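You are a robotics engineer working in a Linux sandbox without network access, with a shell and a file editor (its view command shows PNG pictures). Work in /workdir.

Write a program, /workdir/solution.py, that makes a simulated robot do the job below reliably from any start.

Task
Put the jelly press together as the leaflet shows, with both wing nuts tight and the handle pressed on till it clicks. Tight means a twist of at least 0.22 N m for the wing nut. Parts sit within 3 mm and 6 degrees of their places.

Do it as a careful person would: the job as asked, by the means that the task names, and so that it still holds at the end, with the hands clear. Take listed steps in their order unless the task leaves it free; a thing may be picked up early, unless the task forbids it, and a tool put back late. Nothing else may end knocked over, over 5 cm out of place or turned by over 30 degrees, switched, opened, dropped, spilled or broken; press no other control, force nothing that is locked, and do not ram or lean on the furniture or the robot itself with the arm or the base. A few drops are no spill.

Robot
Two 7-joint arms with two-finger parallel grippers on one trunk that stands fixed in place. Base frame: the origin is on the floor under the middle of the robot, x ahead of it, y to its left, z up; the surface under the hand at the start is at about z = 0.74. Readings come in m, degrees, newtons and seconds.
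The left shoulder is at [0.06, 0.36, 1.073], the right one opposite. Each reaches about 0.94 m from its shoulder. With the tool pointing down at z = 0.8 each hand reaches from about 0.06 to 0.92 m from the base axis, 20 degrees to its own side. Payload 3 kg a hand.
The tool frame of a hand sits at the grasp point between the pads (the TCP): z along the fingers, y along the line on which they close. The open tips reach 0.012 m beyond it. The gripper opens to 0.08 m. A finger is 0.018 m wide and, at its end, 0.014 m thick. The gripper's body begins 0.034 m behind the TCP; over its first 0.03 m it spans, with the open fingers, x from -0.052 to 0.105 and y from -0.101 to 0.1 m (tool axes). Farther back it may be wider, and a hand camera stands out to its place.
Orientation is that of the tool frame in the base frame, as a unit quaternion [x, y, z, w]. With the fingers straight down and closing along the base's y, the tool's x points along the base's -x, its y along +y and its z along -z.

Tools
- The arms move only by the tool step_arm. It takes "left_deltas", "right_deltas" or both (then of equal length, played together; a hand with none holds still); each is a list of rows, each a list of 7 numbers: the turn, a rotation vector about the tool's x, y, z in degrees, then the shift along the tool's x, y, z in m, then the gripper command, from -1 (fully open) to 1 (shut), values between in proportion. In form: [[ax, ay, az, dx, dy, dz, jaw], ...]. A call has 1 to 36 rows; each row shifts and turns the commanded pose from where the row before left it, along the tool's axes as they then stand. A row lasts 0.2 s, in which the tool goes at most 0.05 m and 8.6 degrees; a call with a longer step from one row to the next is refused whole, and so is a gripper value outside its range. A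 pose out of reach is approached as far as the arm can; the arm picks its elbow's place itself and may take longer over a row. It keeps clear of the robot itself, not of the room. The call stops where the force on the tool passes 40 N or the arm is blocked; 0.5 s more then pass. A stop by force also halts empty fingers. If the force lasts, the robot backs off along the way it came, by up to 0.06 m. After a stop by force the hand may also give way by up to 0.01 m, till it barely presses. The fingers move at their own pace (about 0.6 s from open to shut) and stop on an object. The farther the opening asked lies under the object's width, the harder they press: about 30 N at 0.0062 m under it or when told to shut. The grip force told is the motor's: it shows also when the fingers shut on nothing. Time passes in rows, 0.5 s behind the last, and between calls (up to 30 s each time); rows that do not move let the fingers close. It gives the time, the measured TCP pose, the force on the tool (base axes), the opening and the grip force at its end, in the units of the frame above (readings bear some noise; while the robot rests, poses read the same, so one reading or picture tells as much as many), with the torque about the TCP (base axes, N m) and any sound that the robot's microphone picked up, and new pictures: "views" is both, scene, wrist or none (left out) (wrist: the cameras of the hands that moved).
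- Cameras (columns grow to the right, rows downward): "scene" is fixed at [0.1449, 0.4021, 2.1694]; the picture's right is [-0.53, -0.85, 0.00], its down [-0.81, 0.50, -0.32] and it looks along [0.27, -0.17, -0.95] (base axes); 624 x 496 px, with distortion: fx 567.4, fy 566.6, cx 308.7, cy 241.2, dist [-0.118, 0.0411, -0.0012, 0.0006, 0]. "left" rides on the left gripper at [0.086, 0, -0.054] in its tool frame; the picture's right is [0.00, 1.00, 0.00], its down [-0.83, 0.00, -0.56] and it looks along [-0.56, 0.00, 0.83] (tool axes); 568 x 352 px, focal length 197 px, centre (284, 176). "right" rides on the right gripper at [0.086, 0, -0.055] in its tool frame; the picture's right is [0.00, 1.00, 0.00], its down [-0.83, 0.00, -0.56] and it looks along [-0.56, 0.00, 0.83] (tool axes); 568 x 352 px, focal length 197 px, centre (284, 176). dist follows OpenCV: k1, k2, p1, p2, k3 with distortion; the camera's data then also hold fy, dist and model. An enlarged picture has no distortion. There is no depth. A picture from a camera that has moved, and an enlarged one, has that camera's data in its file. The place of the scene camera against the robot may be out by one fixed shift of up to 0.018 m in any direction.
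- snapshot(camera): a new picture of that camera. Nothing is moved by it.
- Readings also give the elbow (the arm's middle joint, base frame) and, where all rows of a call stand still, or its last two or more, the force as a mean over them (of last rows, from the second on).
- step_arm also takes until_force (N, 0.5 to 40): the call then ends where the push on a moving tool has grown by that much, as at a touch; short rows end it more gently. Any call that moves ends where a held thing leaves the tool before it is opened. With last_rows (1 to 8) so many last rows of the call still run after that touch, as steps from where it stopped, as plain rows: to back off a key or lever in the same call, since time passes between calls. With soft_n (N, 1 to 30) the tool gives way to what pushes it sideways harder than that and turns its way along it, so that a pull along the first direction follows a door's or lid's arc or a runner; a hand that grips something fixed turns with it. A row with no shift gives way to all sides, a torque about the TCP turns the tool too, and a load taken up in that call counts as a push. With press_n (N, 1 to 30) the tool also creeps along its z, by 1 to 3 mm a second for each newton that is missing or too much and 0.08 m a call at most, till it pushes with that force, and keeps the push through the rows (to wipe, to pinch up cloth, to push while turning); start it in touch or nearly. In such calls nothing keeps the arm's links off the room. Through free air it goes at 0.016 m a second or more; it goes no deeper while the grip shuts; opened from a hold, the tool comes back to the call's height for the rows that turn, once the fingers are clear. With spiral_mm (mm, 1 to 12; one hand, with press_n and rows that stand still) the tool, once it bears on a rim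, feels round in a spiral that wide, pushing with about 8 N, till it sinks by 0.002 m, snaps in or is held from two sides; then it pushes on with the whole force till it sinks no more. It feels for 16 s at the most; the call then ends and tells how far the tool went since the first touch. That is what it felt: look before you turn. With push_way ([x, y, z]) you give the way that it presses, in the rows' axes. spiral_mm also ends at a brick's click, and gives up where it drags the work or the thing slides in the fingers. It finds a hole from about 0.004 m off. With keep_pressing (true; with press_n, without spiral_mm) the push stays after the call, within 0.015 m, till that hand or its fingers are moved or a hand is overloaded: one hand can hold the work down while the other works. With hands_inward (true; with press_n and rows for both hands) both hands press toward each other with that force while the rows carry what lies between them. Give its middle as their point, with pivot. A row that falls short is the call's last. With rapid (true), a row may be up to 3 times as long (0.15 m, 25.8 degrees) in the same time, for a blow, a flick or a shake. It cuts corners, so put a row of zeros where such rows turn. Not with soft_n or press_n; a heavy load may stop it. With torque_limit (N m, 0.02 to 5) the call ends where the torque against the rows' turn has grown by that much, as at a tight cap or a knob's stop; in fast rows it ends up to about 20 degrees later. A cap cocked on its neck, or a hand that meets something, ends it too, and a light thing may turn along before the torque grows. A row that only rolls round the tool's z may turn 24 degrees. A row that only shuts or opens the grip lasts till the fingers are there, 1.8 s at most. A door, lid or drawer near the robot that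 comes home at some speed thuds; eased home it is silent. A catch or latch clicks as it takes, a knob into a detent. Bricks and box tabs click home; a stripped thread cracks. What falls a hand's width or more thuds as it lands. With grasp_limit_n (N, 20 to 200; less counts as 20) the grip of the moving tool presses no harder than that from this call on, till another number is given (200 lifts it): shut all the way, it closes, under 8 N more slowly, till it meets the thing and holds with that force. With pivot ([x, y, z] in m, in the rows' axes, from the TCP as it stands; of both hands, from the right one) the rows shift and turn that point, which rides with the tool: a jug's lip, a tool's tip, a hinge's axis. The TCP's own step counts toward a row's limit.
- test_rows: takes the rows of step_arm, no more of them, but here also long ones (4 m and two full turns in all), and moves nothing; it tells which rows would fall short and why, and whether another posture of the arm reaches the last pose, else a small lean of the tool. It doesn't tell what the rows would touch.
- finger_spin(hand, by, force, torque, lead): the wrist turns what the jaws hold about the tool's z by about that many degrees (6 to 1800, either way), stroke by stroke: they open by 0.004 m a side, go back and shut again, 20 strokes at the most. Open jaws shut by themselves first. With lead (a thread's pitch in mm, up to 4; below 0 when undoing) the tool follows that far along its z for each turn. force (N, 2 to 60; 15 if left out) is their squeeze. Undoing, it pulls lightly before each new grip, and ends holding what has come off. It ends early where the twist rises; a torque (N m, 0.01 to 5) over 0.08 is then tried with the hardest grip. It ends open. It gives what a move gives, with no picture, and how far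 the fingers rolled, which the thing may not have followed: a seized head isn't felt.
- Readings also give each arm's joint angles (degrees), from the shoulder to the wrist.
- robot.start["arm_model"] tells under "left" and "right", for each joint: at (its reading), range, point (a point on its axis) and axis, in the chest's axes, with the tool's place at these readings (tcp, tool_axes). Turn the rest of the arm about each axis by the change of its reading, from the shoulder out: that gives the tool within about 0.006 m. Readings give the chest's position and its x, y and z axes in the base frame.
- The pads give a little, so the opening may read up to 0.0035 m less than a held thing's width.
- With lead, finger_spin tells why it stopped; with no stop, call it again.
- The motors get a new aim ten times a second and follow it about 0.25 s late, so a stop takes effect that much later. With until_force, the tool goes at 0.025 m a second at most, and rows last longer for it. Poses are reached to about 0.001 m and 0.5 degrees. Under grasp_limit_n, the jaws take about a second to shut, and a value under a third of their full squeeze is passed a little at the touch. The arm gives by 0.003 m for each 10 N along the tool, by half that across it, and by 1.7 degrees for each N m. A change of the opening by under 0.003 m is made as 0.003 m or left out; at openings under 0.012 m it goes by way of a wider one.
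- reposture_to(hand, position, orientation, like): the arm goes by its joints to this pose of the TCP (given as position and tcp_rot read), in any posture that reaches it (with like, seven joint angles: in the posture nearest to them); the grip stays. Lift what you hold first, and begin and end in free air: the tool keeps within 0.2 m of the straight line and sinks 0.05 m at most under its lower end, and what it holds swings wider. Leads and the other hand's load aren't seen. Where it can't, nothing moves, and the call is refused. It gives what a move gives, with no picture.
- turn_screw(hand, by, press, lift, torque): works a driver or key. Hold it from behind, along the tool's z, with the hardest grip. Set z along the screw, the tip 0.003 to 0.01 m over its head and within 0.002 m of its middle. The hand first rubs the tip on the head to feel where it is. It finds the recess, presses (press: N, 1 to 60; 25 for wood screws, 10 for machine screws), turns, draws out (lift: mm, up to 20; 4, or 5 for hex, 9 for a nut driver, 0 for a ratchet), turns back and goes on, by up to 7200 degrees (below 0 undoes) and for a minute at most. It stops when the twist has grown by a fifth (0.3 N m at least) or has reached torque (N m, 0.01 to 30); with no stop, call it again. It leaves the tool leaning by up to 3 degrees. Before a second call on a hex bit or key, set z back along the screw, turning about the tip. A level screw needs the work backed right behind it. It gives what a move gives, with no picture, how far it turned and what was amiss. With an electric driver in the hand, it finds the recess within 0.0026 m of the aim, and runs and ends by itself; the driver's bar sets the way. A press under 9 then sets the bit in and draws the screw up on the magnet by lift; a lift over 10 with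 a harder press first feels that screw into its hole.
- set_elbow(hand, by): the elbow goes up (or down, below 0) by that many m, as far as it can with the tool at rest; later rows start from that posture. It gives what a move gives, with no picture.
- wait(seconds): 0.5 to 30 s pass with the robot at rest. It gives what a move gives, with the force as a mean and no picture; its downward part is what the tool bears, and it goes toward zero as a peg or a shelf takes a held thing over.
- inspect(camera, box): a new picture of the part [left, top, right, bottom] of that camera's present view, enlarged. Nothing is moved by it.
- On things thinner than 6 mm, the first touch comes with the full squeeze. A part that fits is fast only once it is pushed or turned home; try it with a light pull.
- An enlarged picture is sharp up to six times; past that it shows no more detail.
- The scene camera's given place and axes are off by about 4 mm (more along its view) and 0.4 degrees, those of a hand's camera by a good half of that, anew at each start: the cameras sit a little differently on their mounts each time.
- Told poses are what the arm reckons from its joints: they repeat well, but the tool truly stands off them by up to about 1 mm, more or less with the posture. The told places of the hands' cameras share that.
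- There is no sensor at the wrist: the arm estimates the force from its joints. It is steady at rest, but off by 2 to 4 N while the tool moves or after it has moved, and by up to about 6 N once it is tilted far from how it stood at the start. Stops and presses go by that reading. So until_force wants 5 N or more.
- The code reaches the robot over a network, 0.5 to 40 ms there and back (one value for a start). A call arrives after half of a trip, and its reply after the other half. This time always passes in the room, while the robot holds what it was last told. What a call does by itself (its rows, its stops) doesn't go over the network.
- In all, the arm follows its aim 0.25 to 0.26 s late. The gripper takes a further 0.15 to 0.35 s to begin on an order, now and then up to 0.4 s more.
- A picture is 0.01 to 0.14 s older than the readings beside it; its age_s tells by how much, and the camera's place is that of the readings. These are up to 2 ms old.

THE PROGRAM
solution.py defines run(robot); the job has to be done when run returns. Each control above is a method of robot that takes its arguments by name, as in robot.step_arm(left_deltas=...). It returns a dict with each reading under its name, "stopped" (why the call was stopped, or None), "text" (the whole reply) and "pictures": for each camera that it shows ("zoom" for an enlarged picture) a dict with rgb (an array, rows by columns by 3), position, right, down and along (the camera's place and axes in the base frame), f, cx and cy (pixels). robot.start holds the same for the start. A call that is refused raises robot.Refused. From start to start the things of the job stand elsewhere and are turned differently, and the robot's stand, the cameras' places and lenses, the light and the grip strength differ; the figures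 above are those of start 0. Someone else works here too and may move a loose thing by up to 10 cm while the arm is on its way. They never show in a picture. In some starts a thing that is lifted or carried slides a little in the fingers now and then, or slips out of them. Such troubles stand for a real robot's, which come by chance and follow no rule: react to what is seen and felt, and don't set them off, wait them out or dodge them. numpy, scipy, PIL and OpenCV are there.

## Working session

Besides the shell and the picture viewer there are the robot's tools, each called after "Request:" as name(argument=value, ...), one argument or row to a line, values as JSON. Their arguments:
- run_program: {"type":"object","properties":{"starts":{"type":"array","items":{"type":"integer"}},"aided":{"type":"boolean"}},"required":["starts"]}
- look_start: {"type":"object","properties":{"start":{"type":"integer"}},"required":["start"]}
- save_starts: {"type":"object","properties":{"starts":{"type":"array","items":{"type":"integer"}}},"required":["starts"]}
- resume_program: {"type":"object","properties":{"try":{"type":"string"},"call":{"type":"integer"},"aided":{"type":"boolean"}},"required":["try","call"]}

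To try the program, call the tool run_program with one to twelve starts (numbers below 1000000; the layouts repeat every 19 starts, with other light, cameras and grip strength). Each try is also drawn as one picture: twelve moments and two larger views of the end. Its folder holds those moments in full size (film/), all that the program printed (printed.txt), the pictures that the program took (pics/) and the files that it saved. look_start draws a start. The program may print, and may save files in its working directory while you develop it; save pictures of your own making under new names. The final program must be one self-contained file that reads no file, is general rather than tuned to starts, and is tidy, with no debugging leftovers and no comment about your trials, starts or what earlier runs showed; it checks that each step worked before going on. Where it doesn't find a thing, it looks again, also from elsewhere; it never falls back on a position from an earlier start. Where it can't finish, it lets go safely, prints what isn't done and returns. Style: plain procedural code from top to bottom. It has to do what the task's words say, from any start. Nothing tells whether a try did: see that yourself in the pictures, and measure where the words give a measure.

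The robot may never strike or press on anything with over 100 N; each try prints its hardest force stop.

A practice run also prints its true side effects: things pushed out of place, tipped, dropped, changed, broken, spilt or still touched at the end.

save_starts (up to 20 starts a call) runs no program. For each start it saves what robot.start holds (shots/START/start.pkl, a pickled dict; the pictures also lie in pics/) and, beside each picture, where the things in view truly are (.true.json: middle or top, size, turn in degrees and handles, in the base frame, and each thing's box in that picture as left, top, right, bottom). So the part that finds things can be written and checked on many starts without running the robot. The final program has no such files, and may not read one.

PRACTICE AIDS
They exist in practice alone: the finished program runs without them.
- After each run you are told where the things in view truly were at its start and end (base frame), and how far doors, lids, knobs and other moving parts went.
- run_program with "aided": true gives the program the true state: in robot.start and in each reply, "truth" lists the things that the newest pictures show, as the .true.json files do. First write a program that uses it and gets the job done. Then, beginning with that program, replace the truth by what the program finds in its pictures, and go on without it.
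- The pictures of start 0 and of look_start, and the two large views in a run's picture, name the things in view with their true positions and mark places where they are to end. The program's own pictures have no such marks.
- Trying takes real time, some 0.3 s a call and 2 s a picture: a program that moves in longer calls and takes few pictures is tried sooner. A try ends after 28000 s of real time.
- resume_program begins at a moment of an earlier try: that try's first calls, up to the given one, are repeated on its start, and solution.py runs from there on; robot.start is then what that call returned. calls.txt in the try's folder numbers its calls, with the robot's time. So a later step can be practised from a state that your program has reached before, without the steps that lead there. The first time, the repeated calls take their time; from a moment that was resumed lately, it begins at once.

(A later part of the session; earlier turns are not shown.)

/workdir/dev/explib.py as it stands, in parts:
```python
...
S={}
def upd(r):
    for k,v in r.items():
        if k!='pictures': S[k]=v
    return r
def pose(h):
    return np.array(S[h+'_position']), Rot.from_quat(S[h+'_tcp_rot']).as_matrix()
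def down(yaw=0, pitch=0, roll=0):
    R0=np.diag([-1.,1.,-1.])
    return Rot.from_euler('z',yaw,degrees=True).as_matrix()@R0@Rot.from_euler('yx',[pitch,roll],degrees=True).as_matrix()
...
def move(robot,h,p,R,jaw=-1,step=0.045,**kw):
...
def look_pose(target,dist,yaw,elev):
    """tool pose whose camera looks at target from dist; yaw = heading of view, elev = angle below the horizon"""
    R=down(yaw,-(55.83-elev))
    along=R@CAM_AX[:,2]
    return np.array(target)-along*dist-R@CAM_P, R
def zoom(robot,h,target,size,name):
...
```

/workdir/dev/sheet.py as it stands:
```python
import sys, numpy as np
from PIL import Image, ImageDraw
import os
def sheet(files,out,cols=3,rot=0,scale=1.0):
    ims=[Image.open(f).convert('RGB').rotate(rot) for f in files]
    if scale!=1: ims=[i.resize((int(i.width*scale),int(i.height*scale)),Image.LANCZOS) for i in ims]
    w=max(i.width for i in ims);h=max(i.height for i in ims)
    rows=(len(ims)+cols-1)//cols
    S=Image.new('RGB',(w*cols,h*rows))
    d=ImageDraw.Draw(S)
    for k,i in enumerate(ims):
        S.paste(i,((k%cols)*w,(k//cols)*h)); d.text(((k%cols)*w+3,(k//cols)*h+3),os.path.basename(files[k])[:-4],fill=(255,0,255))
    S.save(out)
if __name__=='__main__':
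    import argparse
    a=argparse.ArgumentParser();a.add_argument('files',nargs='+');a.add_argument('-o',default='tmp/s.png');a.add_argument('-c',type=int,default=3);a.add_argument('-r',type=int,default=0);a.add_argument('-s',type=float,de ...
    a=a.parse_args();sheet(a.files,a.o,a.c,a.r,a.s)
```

View /workdir/tmp/s.png

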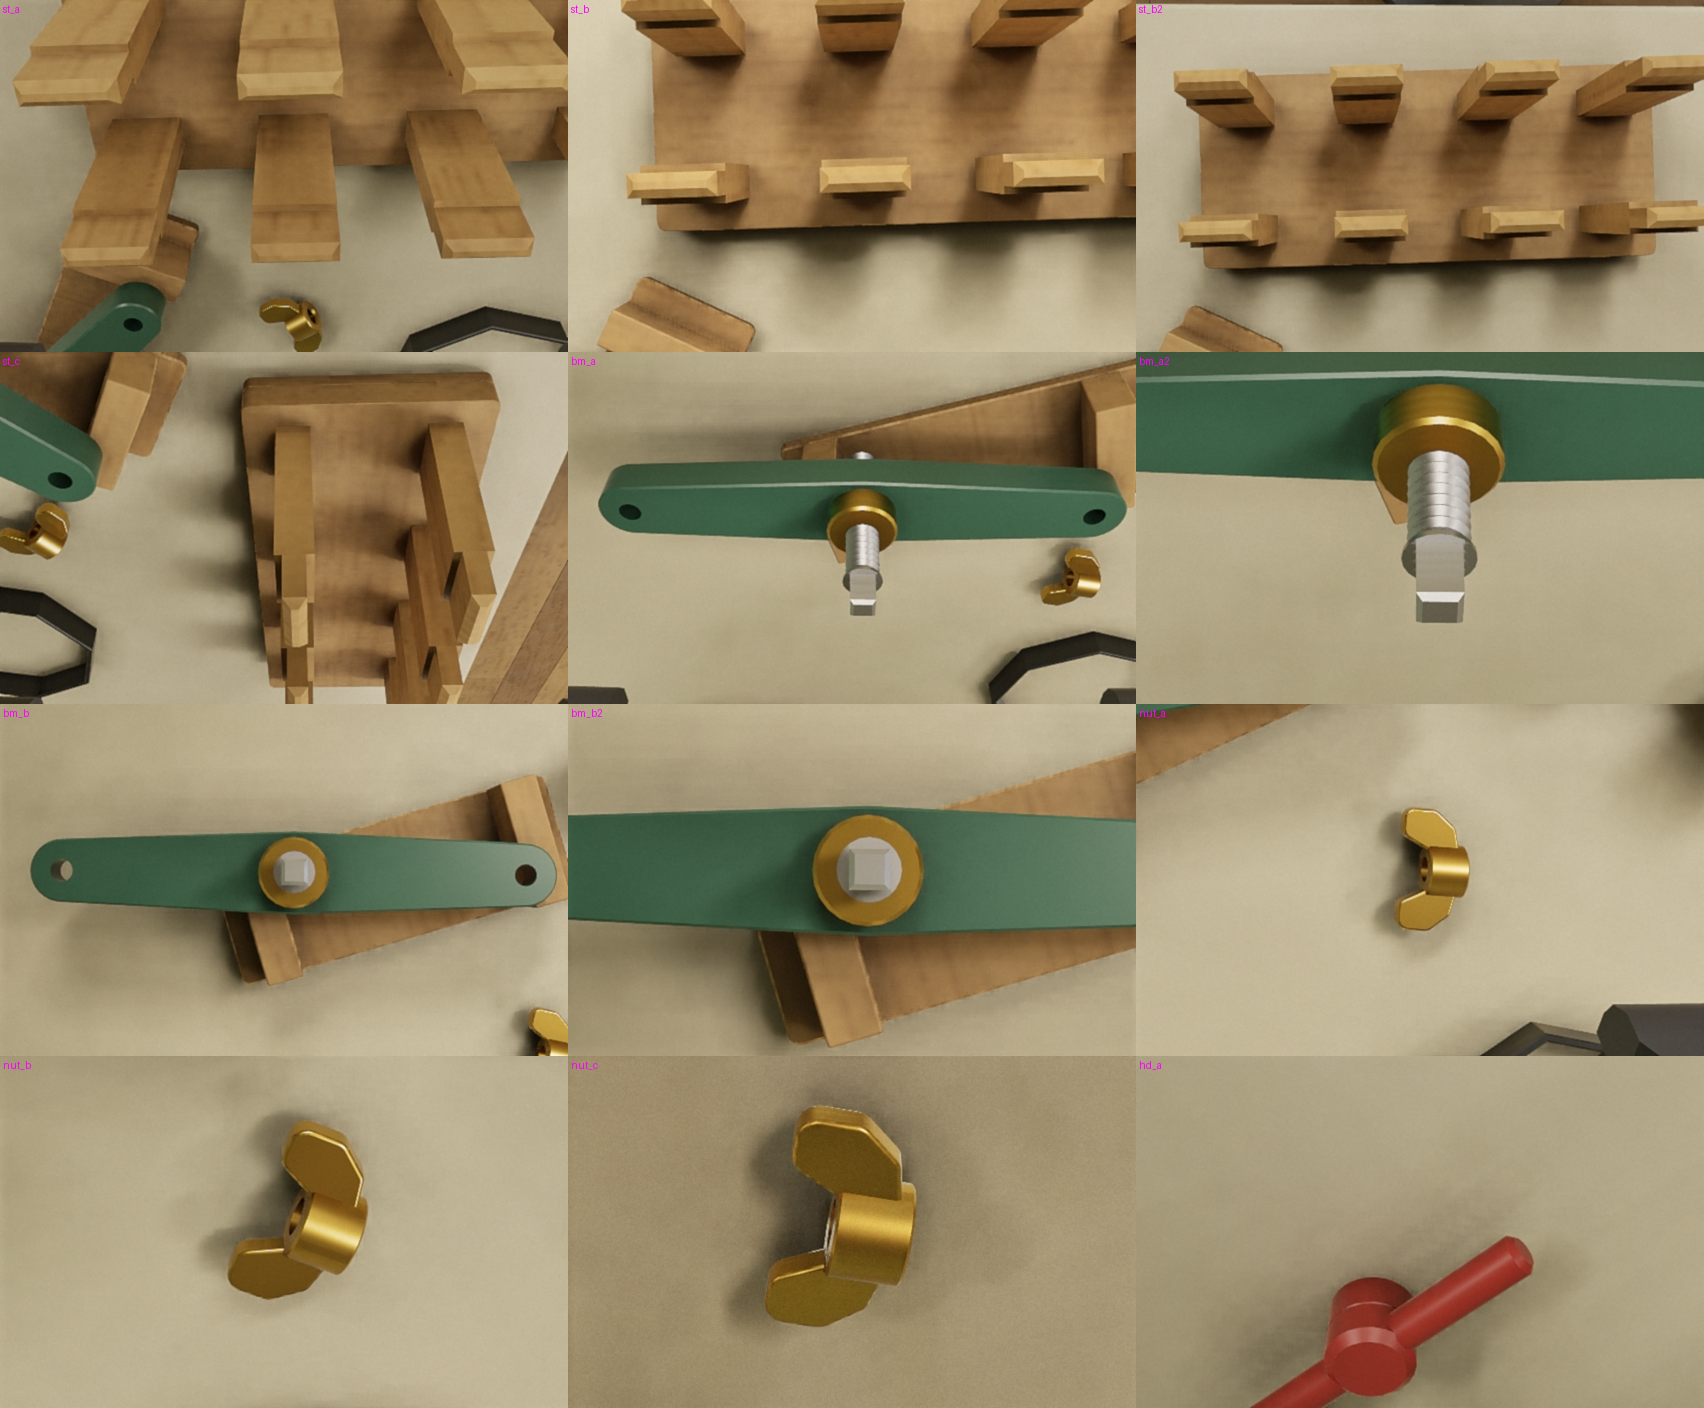

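View /workdir/tmp/s2.png

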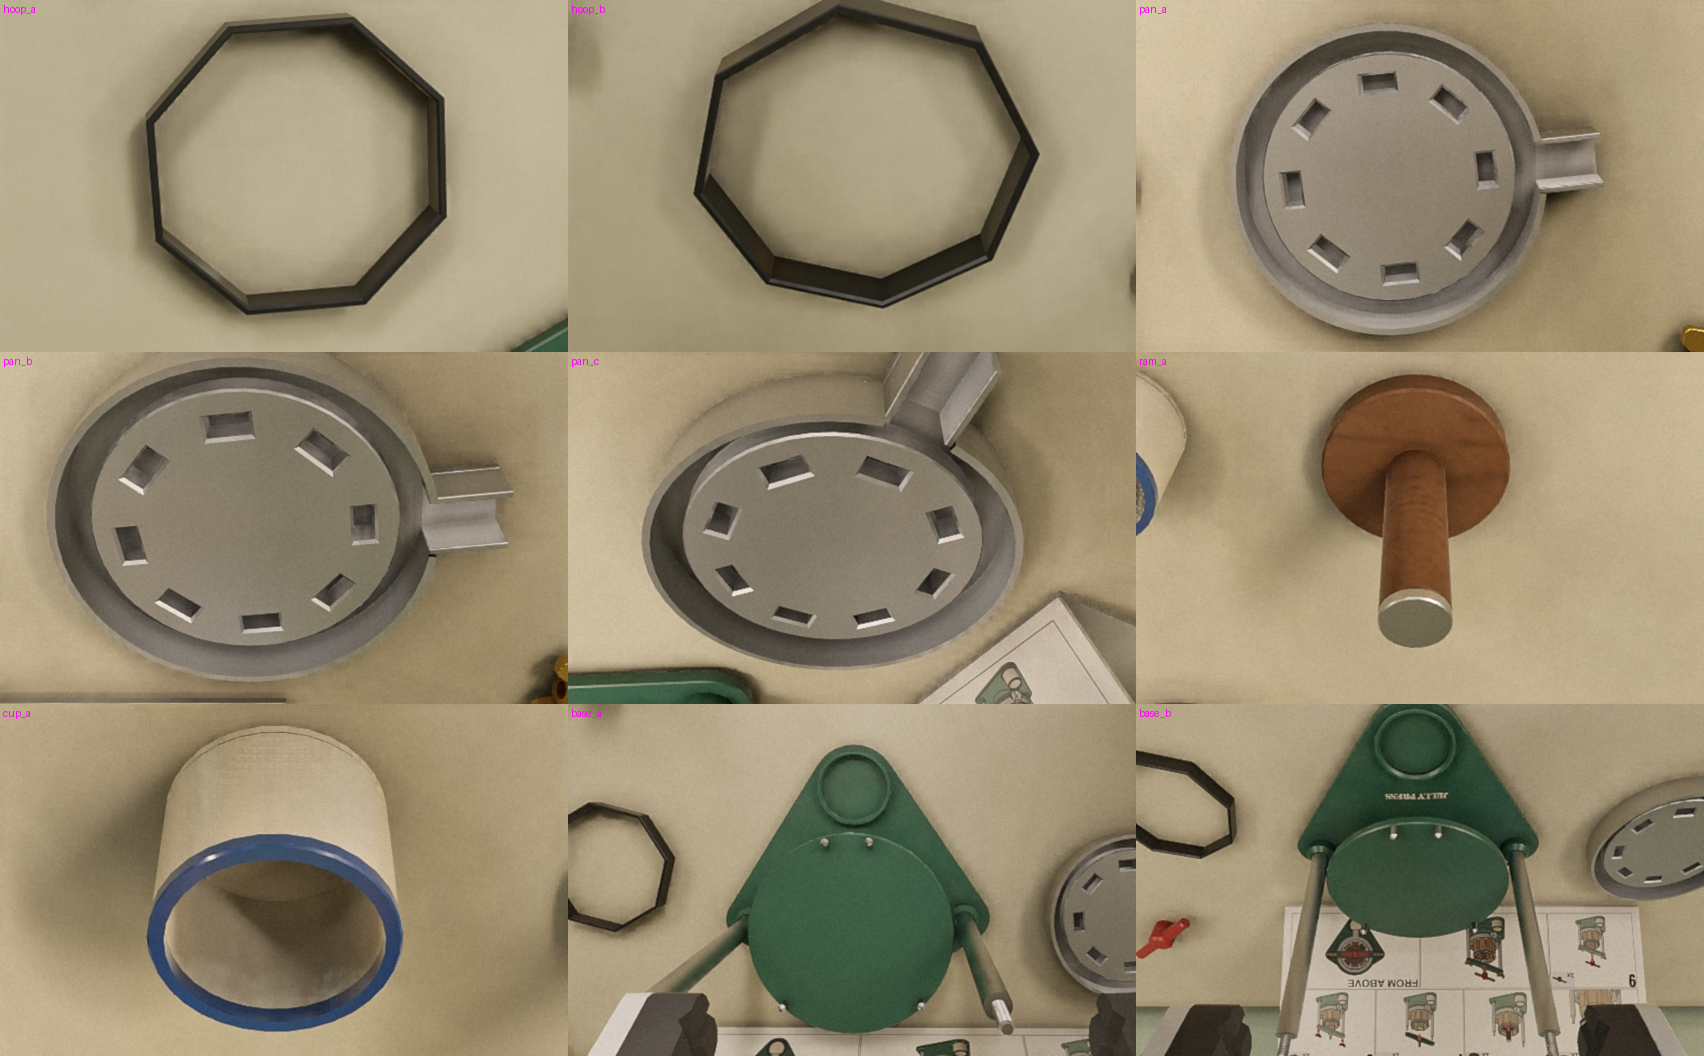

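```bash
cd /workdir; cat >> dev/explib.py <<'E'
def view(robot,h,target,dist,yaw,elev,size,name,zs=1.04):
    p,R=look_pose(target,dist,yaw,elev)
    p0,R0=pose(h)
    zs=max(p[2],zs)
    if p0[2]<zs-0.01 and np.linalg.norm(p0[:2]-p[:2])>0.03: move(robot,h,[p0[0],p0[1],zs],R0)
    move(robot,h,[p[0],p[1],zs],R)
    if p[2]<zs-1e-3: move(robot,h,p,R)
    return zoom(robot,h,target,size,name)
_save=save
def save(name,pic):
    pic=dict(pic); pic['state']={k:v for k,v in S.items() if k not in('text','arm_model')}
    _save(name,pic)
E
cat dev/explib.py > solution.py; cat >> solution.py <<'E'
def run(robot):
    upd(robot.start)
    move(robot,'left',[0.5,0.35,1.15],down(0))
    move(robot,'right',[0.5,-0.3,1.15],down(0))
    for i,yaw in enumerate([0,90,-90,45]):
        move(robot,'left',[0.5,0.15,1.1],down(yaw))
        if i==0:
            p,R=look_pose([0.5,0.15,1.15],0.42,90,0)
            move(robot,'right',p,R)
        zoom(robot,'right',[0.5,0.15,1.17],0.2,f'grip{i}')
        if i<2: zoom(robot,'right',[0.5,0.15,1.27],0.45,f'gripw{i}')
        if i==1: zoom(robot,'right',[0.5,0.15,1.11],0.06,f'gripf{i}')
        if i==0: zoom(robot,'right',[0.5,0.15,1.11],0.06,f'gripf{i}')
    move(robot,'left',[0.5,0.15,1.1],down(-90,0),jaw=0)
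    zoom(robot,'right',[0.5,0.15,1.11],0.06,f'gripf2')
    move(robot,'left',[0.5,0.15,1.15],down(0,0))
    move(robot,'left',[0.5,0.12,1.15],down(0,0,80))
    zoom(robot,'right',[0.5,0.15,1.15],0.25,f'grip_below')
    r=robot.snapshot(camera='left'); save('own_open',r['pictures']['left'])
E
```

```text
(no output)
```

Request:
run_program(
  starts=[0],
  aided=true,
)

```text
start 0: the program ran to its end; ended at 27 s after 21 calls; force stops 0; side effects: none; picture: runs/006_start0/film.png
truly, at the start (base frame, m): press base middle [0.729, 0.16, 0.852], turned -89.0 degrees; juice cup middle [0.495, 0.428, 0.763], turned 120.0 degrees; juice pan middle [0.759, 0.42, 0.752], turned -174.0 degrees; oak stave middle [0.475, -0.057, 0.794], turned 2.0 degrees; oak stave middle [0.478, -0.119, 0.794], turned 2.0 degrees; oak stave middle [0.48, -0.181, 0.794], turned 2.0 degrees; oak stave middle [0.482, -0.243, 0.794], turned 2.0 degrees; oak stave middle [0.535, -0.055, 0.794], turned 2.0 degrees; oak stave middle [0.538, -0.117, 0.794], turned 2.0 degrees; oak stave middle [0.54, -0.179, 0.794], turned 2.0 degrees; oak stave middle [0.542, -0.241, 0.794], turned 2.0 degrees; basket hoop middle [0.72, -0.066, 0.748], turned -105.0 degrees; press ram middle [0.511, 0.549, 0.788], turned 83.0 degrees; cross beam middle [0.7, -0.316, 0.793], turned -41.0 degrees; wing nut middle [0.859, 0.561, 0.749], turned -10.0 degrees; wing nut middle [0.667, -0.177, 0.749], turned 37.0 degrees
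truly, at the end (base frame, m): press base middle [0.729, 0.16, 0.852], turned -89.0 degrees; juice cup middle [0.495, 0.428, 0.763], turned 120.0 degrees; juice pan middle [0.759, 0.42, 0.752], turned -174.0 degrees; oak stave middle [0.475, -0.057, 0.794], turned 2.0 degrees; oak stave middle [0.478, -0.119, 0.794], turned 2.0 degrees; oak stave middle [0.48, -0.181, 0.794], turned 2.0 degrees; oak stave middle [0.482, -0.243, 0.794], turned 2.0 degrees; oak stave middle [0.535, -0.055, 0.794], turned 2.0 degrees; oak stave middle [0.538, -0.117, 0.794], turned 2.0 degrees; oak stave middle [0.54, -0.179, 0.794], turned 2.0 degrees; oak stave middle [0.542, -0.241, 0.794], turned 2.0 degrees; basket hoop middle [0.72, -0.066, 0.748], turned -105.0 degrees; press ram middle [0.511, 0.549, 0.788], turned 83.0 degrees; cross beam middle [0.7, -0.316, 0.793], turned -41.0 degrees; wing nut middle [0.859, 0.561, 0.749], turned -10.0 degrees; wing nut middle [0.667, -0.177, 0.749], turned 37.0 degrees
left at [0.4997 0.3507 1.1499] err [-0.3  0.7 -0.1] 0.26 [1.2, -21.6, 0.0, 129.6, 0.0, 71.8, 1.1]
right at [ 0.4993 -0.2995  1.1498] err [-0.7  0.5 -0.2] 0.11 [5.6, -21.0, 2.0, 129.1, 0.8, 71.7, 7.2]
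left at [0.4997 0.1493 1.1011] err [-0.3 -0.7  1.1] 0.26 [9.8, -11.9, 15.0, 127.0, 3.1, 64.7, 23.1]
right at [ 0.4999 -0.1767  1.1918] err [-0.1 -0.1  1.3] 0.27 [41.8, -24.4, -31.9, 133.6, 48.0, 64.1, -100.0]
left at [0.4998 0.1497 1.1   ] err [-0.2 -0.3  0. ] 0.47 [1.4, -12.7, 22.7, 127.4, 5.5, 64.3, 111.6]
left at [0.4998 0.1508 1.0992] err [-0.2  0.8 -0.8] 123.24 [-87.8, -98.8, 54.3, 119.7, 79.3, 125.2, 118.8]
left at [0.5002 0.1494 1.1014] err [ 0.2 -0.6  1.4] 0.18 [-73.5, -74.0, 65.2, 120.8, 62.9, 102.0, 24.2]
left at [0.4997 0.1498 1.0995] err [-0.3 -0.2 -0.5] 0.18 [-62.4, -52.0, 68.9, 123.6, 47.9, 84.1, -101.2]
left at [0.4998 0.1497 1.1499] err [-0.2 -0.3 -0.1] 0.26 [-72.1, -66.3, 62.6, 116.2, 56.3, 101.6, -17.6]
left at [0.5004 0.1196 1.1504] err [ 0.4 -0.4  0.4] 0.26 [-67.0, -33.0, 63.9, 139.1, 102.3, 106.5, -34.2]
```

```bash
cd /workdir/runs/006_start0; python3 ../../dev/sheet.py grip*.png own*.png -o ../../tmp/s.png
```

```text
(no output)
```

View /workdir/tmp/s.png

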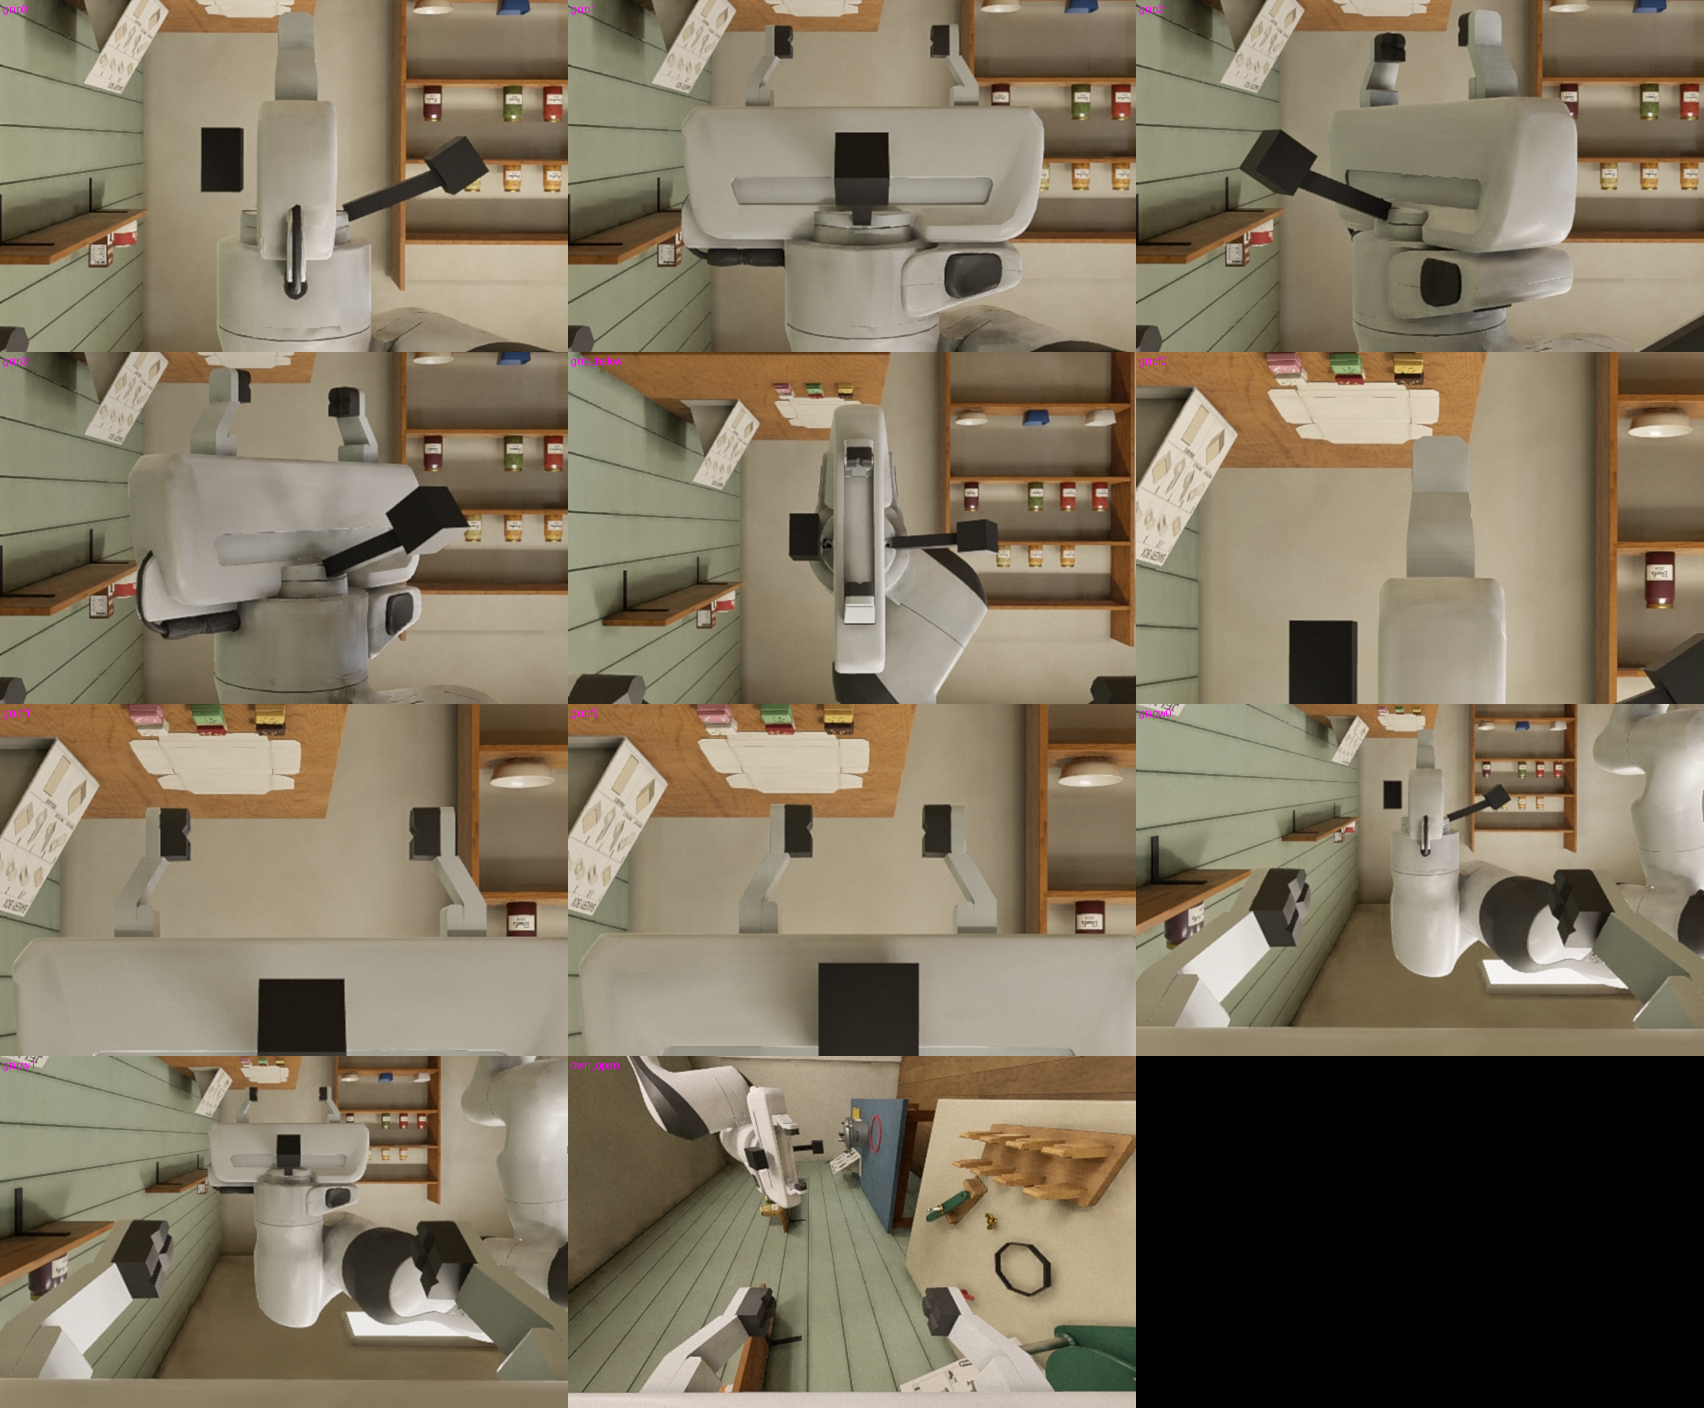

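```bash
cd /workdir; cat dev/explib.py > solution.py; cat >> solution.py <<'E'
def run(robot):
    upd(robot.start)
    move(robot,'right',[0.4,-0.45,1.15],down(0))
    B=np.array([0.60,0.081,0.74]); a=np.radians(-88); ex=np.array([np.cos(a),np.sin(a),0]); ey=np.array([-np.sin(a),np.cos(a),0]); ez=np.array([0,0,1.])
    h='left'
    for i,(yaw,el,d) in enumerate([(0,56,0.33),(-90,56,0.33),(-150,62,0.33),(-60,85,0.33),(60,60,0.33),(-60,25,0.36),(-20,25,0.36)]):
        view(robot,h,B+0.08*ez-0.03*ey,d,yaw,el,0.32,f'base_{i}',zs=1.06)
        zoom(robot,h,B+0.06*ez-0.09*ey,0.12,f'base_{i}s')
        zoom(robot,h,B+0.06*ez+0.02*ey,0.16,f'base_{i}p')
        zoom(robot,h,B+0.21*ez+0.095*ex,0.05,f'base_{i}a')
        zoom(robot,h,B+0.21*ez-0.095*ex,0.05,f'base_{i}b')
    for i,(yaw,el,d) in enumerate([(0,56,0.22),(-90,56,0.22),(-30,80,0.24),(30,35,0.22)]):
        view(robot,h,[0.7,0.348,0.752],d,yaw,el,0.17,f'pan_{i}')
    for i,(yaw,el,d) in enumerate([(0,56,0.2),(-90,56,0.2),(30,35,0.2)]):
        view(robot,h,[0.522,0.301,0.763],d,yaw,el,0.08,f'cup_{i}')
    for i,(yaw,el,d) in enumerate([(0,56,0.22),(-90,56,0.22),(30,35,0.22)]):
        view(robot,h,[0.508,0.579,0.788],d,yaw,el,0.13,f'ram_{i}')
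    for i,(yaw,el,d) in enumerate([(0,56,0.15),(-120,56,0.15),(-50,85,0.2),(-50,35,0.17),(80,45,0.17)]):
        view(robot,h,[0.507,0.494,0.749],d,yaw,el,0.045,f'nut_{i}')
    move(robot,'left',[0.45,0.45,1.15],down(0))
E
```

```text
(no output)
```

Request:
run_program(
  starts=[4],
  aided=true,
)

```text
start 4: the program ran to its end; ended at 124 s after 115 calls; force stops 0; side effects: none; picture: runs/007_start4/film.png
truly, at the start (base frame, m): press base middle [0.565, 0.08, 0.852], turned -88.0 degrees; juice cup middle [0.522, 0.301, 0.763], turned -55.0 degrees; juice pan middle [0.7, 0.348, 0.752], turned 156.0 degrees; oak stave middle [0.439, -0.137, 0.794], turned 6.0 degrees; oak stave middle [0.445, -0.198, 0.794], turned 6.0 degrees; oak stave middle [0.451, -0.26, 0.794], turned 6.0 degrees; oak stave middle [0.457, -0.322, 0.794], turned 6.0 degrees; oak stave middle [0.499, -0.131, 0.794], turned 6.0 degrees; oak stave middle [0.505, -0.193, 0.794], turned 6.0 degrees; oak stave middle [0.511, -0.254, 0.794], turned 6.0 degrees; oak stave middle [0.516, -0.316, 0.794], turned 6.0 degrees; basket hoop middle [0.634, -0.131, 0.748], turned -95.0 degrees; press ram middle [0.508, 0.579, 0.788], turned -77.0 degrees; cross beam middle [0.858, -0.291, 0.757], turned 117.0 degrees; wing nut middle [0.507, 0.494, 0.749], turned -146.0 degrees; wing nut middle [0.628, -0.43, 0.749], turned 125.0 degrees
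truly, at the end (base frame, m): press base middle [0.565, 0.08, 0.852], turned -88.0 degrees; juice cup middle [0.522, 0.301, 0.763], turned -55.0 degrees; juice pan middle [0.7, 0.348, 0.752], turned 156.0 degrees; oak stave middle [0.439, -0.137, 0.794], turned 6.0 degrees; oak stave middle [0.445, -0.198, 0.794], turned 6.0 degrees; oak stave middle [0.451, -0.26, 0.794], turned 6.0 degrees; oak stave middle [0.457, -0.322, 0.794], turned 6.0 degrees; oak stave middle [0.499, -0.131, 0.794], turned 6.0 degrees; oak stave middle [0.505, -0.193, 0.794], turned 6.0 degrees; oak stave middle [0.511, -0.254, 0.794], turned 6.0 degrees; oak stave middle [0.516, -0.316, 0.794], turned 6.0 degrees; basket hoop middle [0.634, -0.131, 0.748], turned -95.0 degrees; press ram middle [0.507, 0.58, 0.788], turned -77.0 degrees; cross beam middle [0.858, -0.291, 0.757], turned 117.0 degrees; wing nut middle [0.507, 0.494, 0.749], turned -146.0 degrees; wing nut middle [0.628, -0.43, 0.749], turned 125.0 degrees
5.3, 11.7, 101.8]
left at [0.4662 0.2676 1.0393] err [-0.3 -0.4 -0.7] 0.22 [47.0, -30.7, -30.1, 153.5, -42.9, 47.3, 76.7]
left at [0.4703 0.5798 1.0395] err [-0.5  0.8 -0.5] 0.26 [49.1, -39.1, -69.9, 134.0, -39.6, 67.6, 2.1]
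left at [0.4714 0.5793 0.9167] err [0.6 0.3 1.1] 0.26 [63.4, -34.1, -92.9, 140.0, -47.8, 49.4, 5.8]
left at [0.4707 0.5787 1.0392] err [-0.7 -0.6 -0.8] 0.36 [48.5, -38.7, -69.5, 134.6, -39.7, 66.7, 2.4]
left at [0.5093 0.6161 1.0399] err [ 1.3 -0.1 -0.1] 0.42 [65.3, -53.9, -78.9, 122.9, -54.0, 79.2, -82.2]
left at [0.5069 0.6157 0.9159] err [-1.1 -0.5  0.3] 0.23 [70.2, -57.6, -94.1, 128.4, -65.6, 67.8, -77.6]
left at [0.5072 0.6163 1.0404] err [0.3 0.6 0.4] 0.16 [64.9, -54.4, -78.5, 123.2, -54.3, 79.4, -81.8]
left at [0.4393 0.5387 1.0396] err [ 1.  -0.1 -0.4] 0.52 [25.3, -43.9, -51.4, 155.4, -54.4, 45.6, 44.0]
left at [0.4385 0.5372 0.8944] err [ 0.2 -1.6  0.6] 0.22 [40.0, -8.2, -77.4, 158.9, -64.7, 5.2, 54.7]
left at [0.4377 0.5382 1.0399] err [-0.8  1.  -0.1] 0.21 [25.5, -44.8, -51.8, 155.6, -54.8, 45.8, 43.4]
left at [0.509  0.4945 1.0404] err [0.  0.5 0.4] 0.37 [57.1, -32.4, -68.0, 134.1, -33.8, 64.1, 9.0]
left at [0.51   0.4921 0.8186] err [ 1.  -1.9 -0. ] 0.6 [99.8, -32.5, -122.7, 139.0, -52.9, 34.1, 20.7]
left at [0.5059 0.4914 1.0388] err [-0.1 -0.9 -1.2] 0.37 [66.7, -50.6, -71.8, 133.2, -49.8, 75.2, -99.3]
left at [0.5066 0.4922 0.8187] err [ 0.6 -0.1  0.1] 0.15 [85.2, -53.8, -108.0, 137.3, -74.4, 52.8, -88.6]
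left at [0.5062 0.4926 1.0398] err [-0.4  0.4 -0.2] 0.15 [66.3, -50.7, -71.6, 133.3, -49.8, 74.9, -99.2]
left at [0.5277 0.4709 1.0409] err [0.7 0.7 0.9] 0.27 [89.5, -9.9, -91.1, 121.4, -32.2, 81.1, -38.1]
left at [0.5262 0.4688 0.8583] err [-0.8 -1.4 -0.4] 0.24 [117.9, -33.1, -121.3, 125.9, -54.8, 71.4, -17.9]
left at [0.5268 0.4699 1.0401] err [0.6 1.1 0.1] 0.6 [87.1, -8.8, -89.1, 122.0, -31.1, 80.1, -39.3]
left at [0.4806 0.5241 1.0406] err [-1.  -0.2  0.6] 0.28 [48.9, -53.6, -71.1, 141.8, -37.8, 56.9, -45.5]
left at [0.4829 0.524  0.8256] err [ 1.3 -0.3 -0.6] 0.37 [73.3, -49.7, -113.2, 144.0, -59.6, 27.7, -41.6]
left at [0.4828 0.5231 1.0396] err [-0.1 -0.9 -0.4] 0.34 [49.1, -53.3, -71.3, 141.8, -37.7, 56.2, -45.6]
left at [0.503  0.4693 1.0404] err [0.4 0.4 0.4] 0.16 [23.3, -18.1, -33.0, 140.6, -24.8, 53.9, 86.2]
left at [0.502  0.4688 0.8327] err [-0.6 -0.1  0.9] 0.28 [20.3, 13.9, -31.5, 148.1, -9.5, 16.5, 78.8]
left at [0.4501 0.4492 1.1489] err [ 0.1 -0.8 -1.1] 0.26 [30.9, -36.3, -35.4, 134.8, -20.8, 77.0, 5.8]
```

```bash
cd /workdir/runs/007_start4; python3 ../../dev/sheet.py base_[056]*.png -o ../../tmp/s.png -c 3
```

```text
(no output)
```

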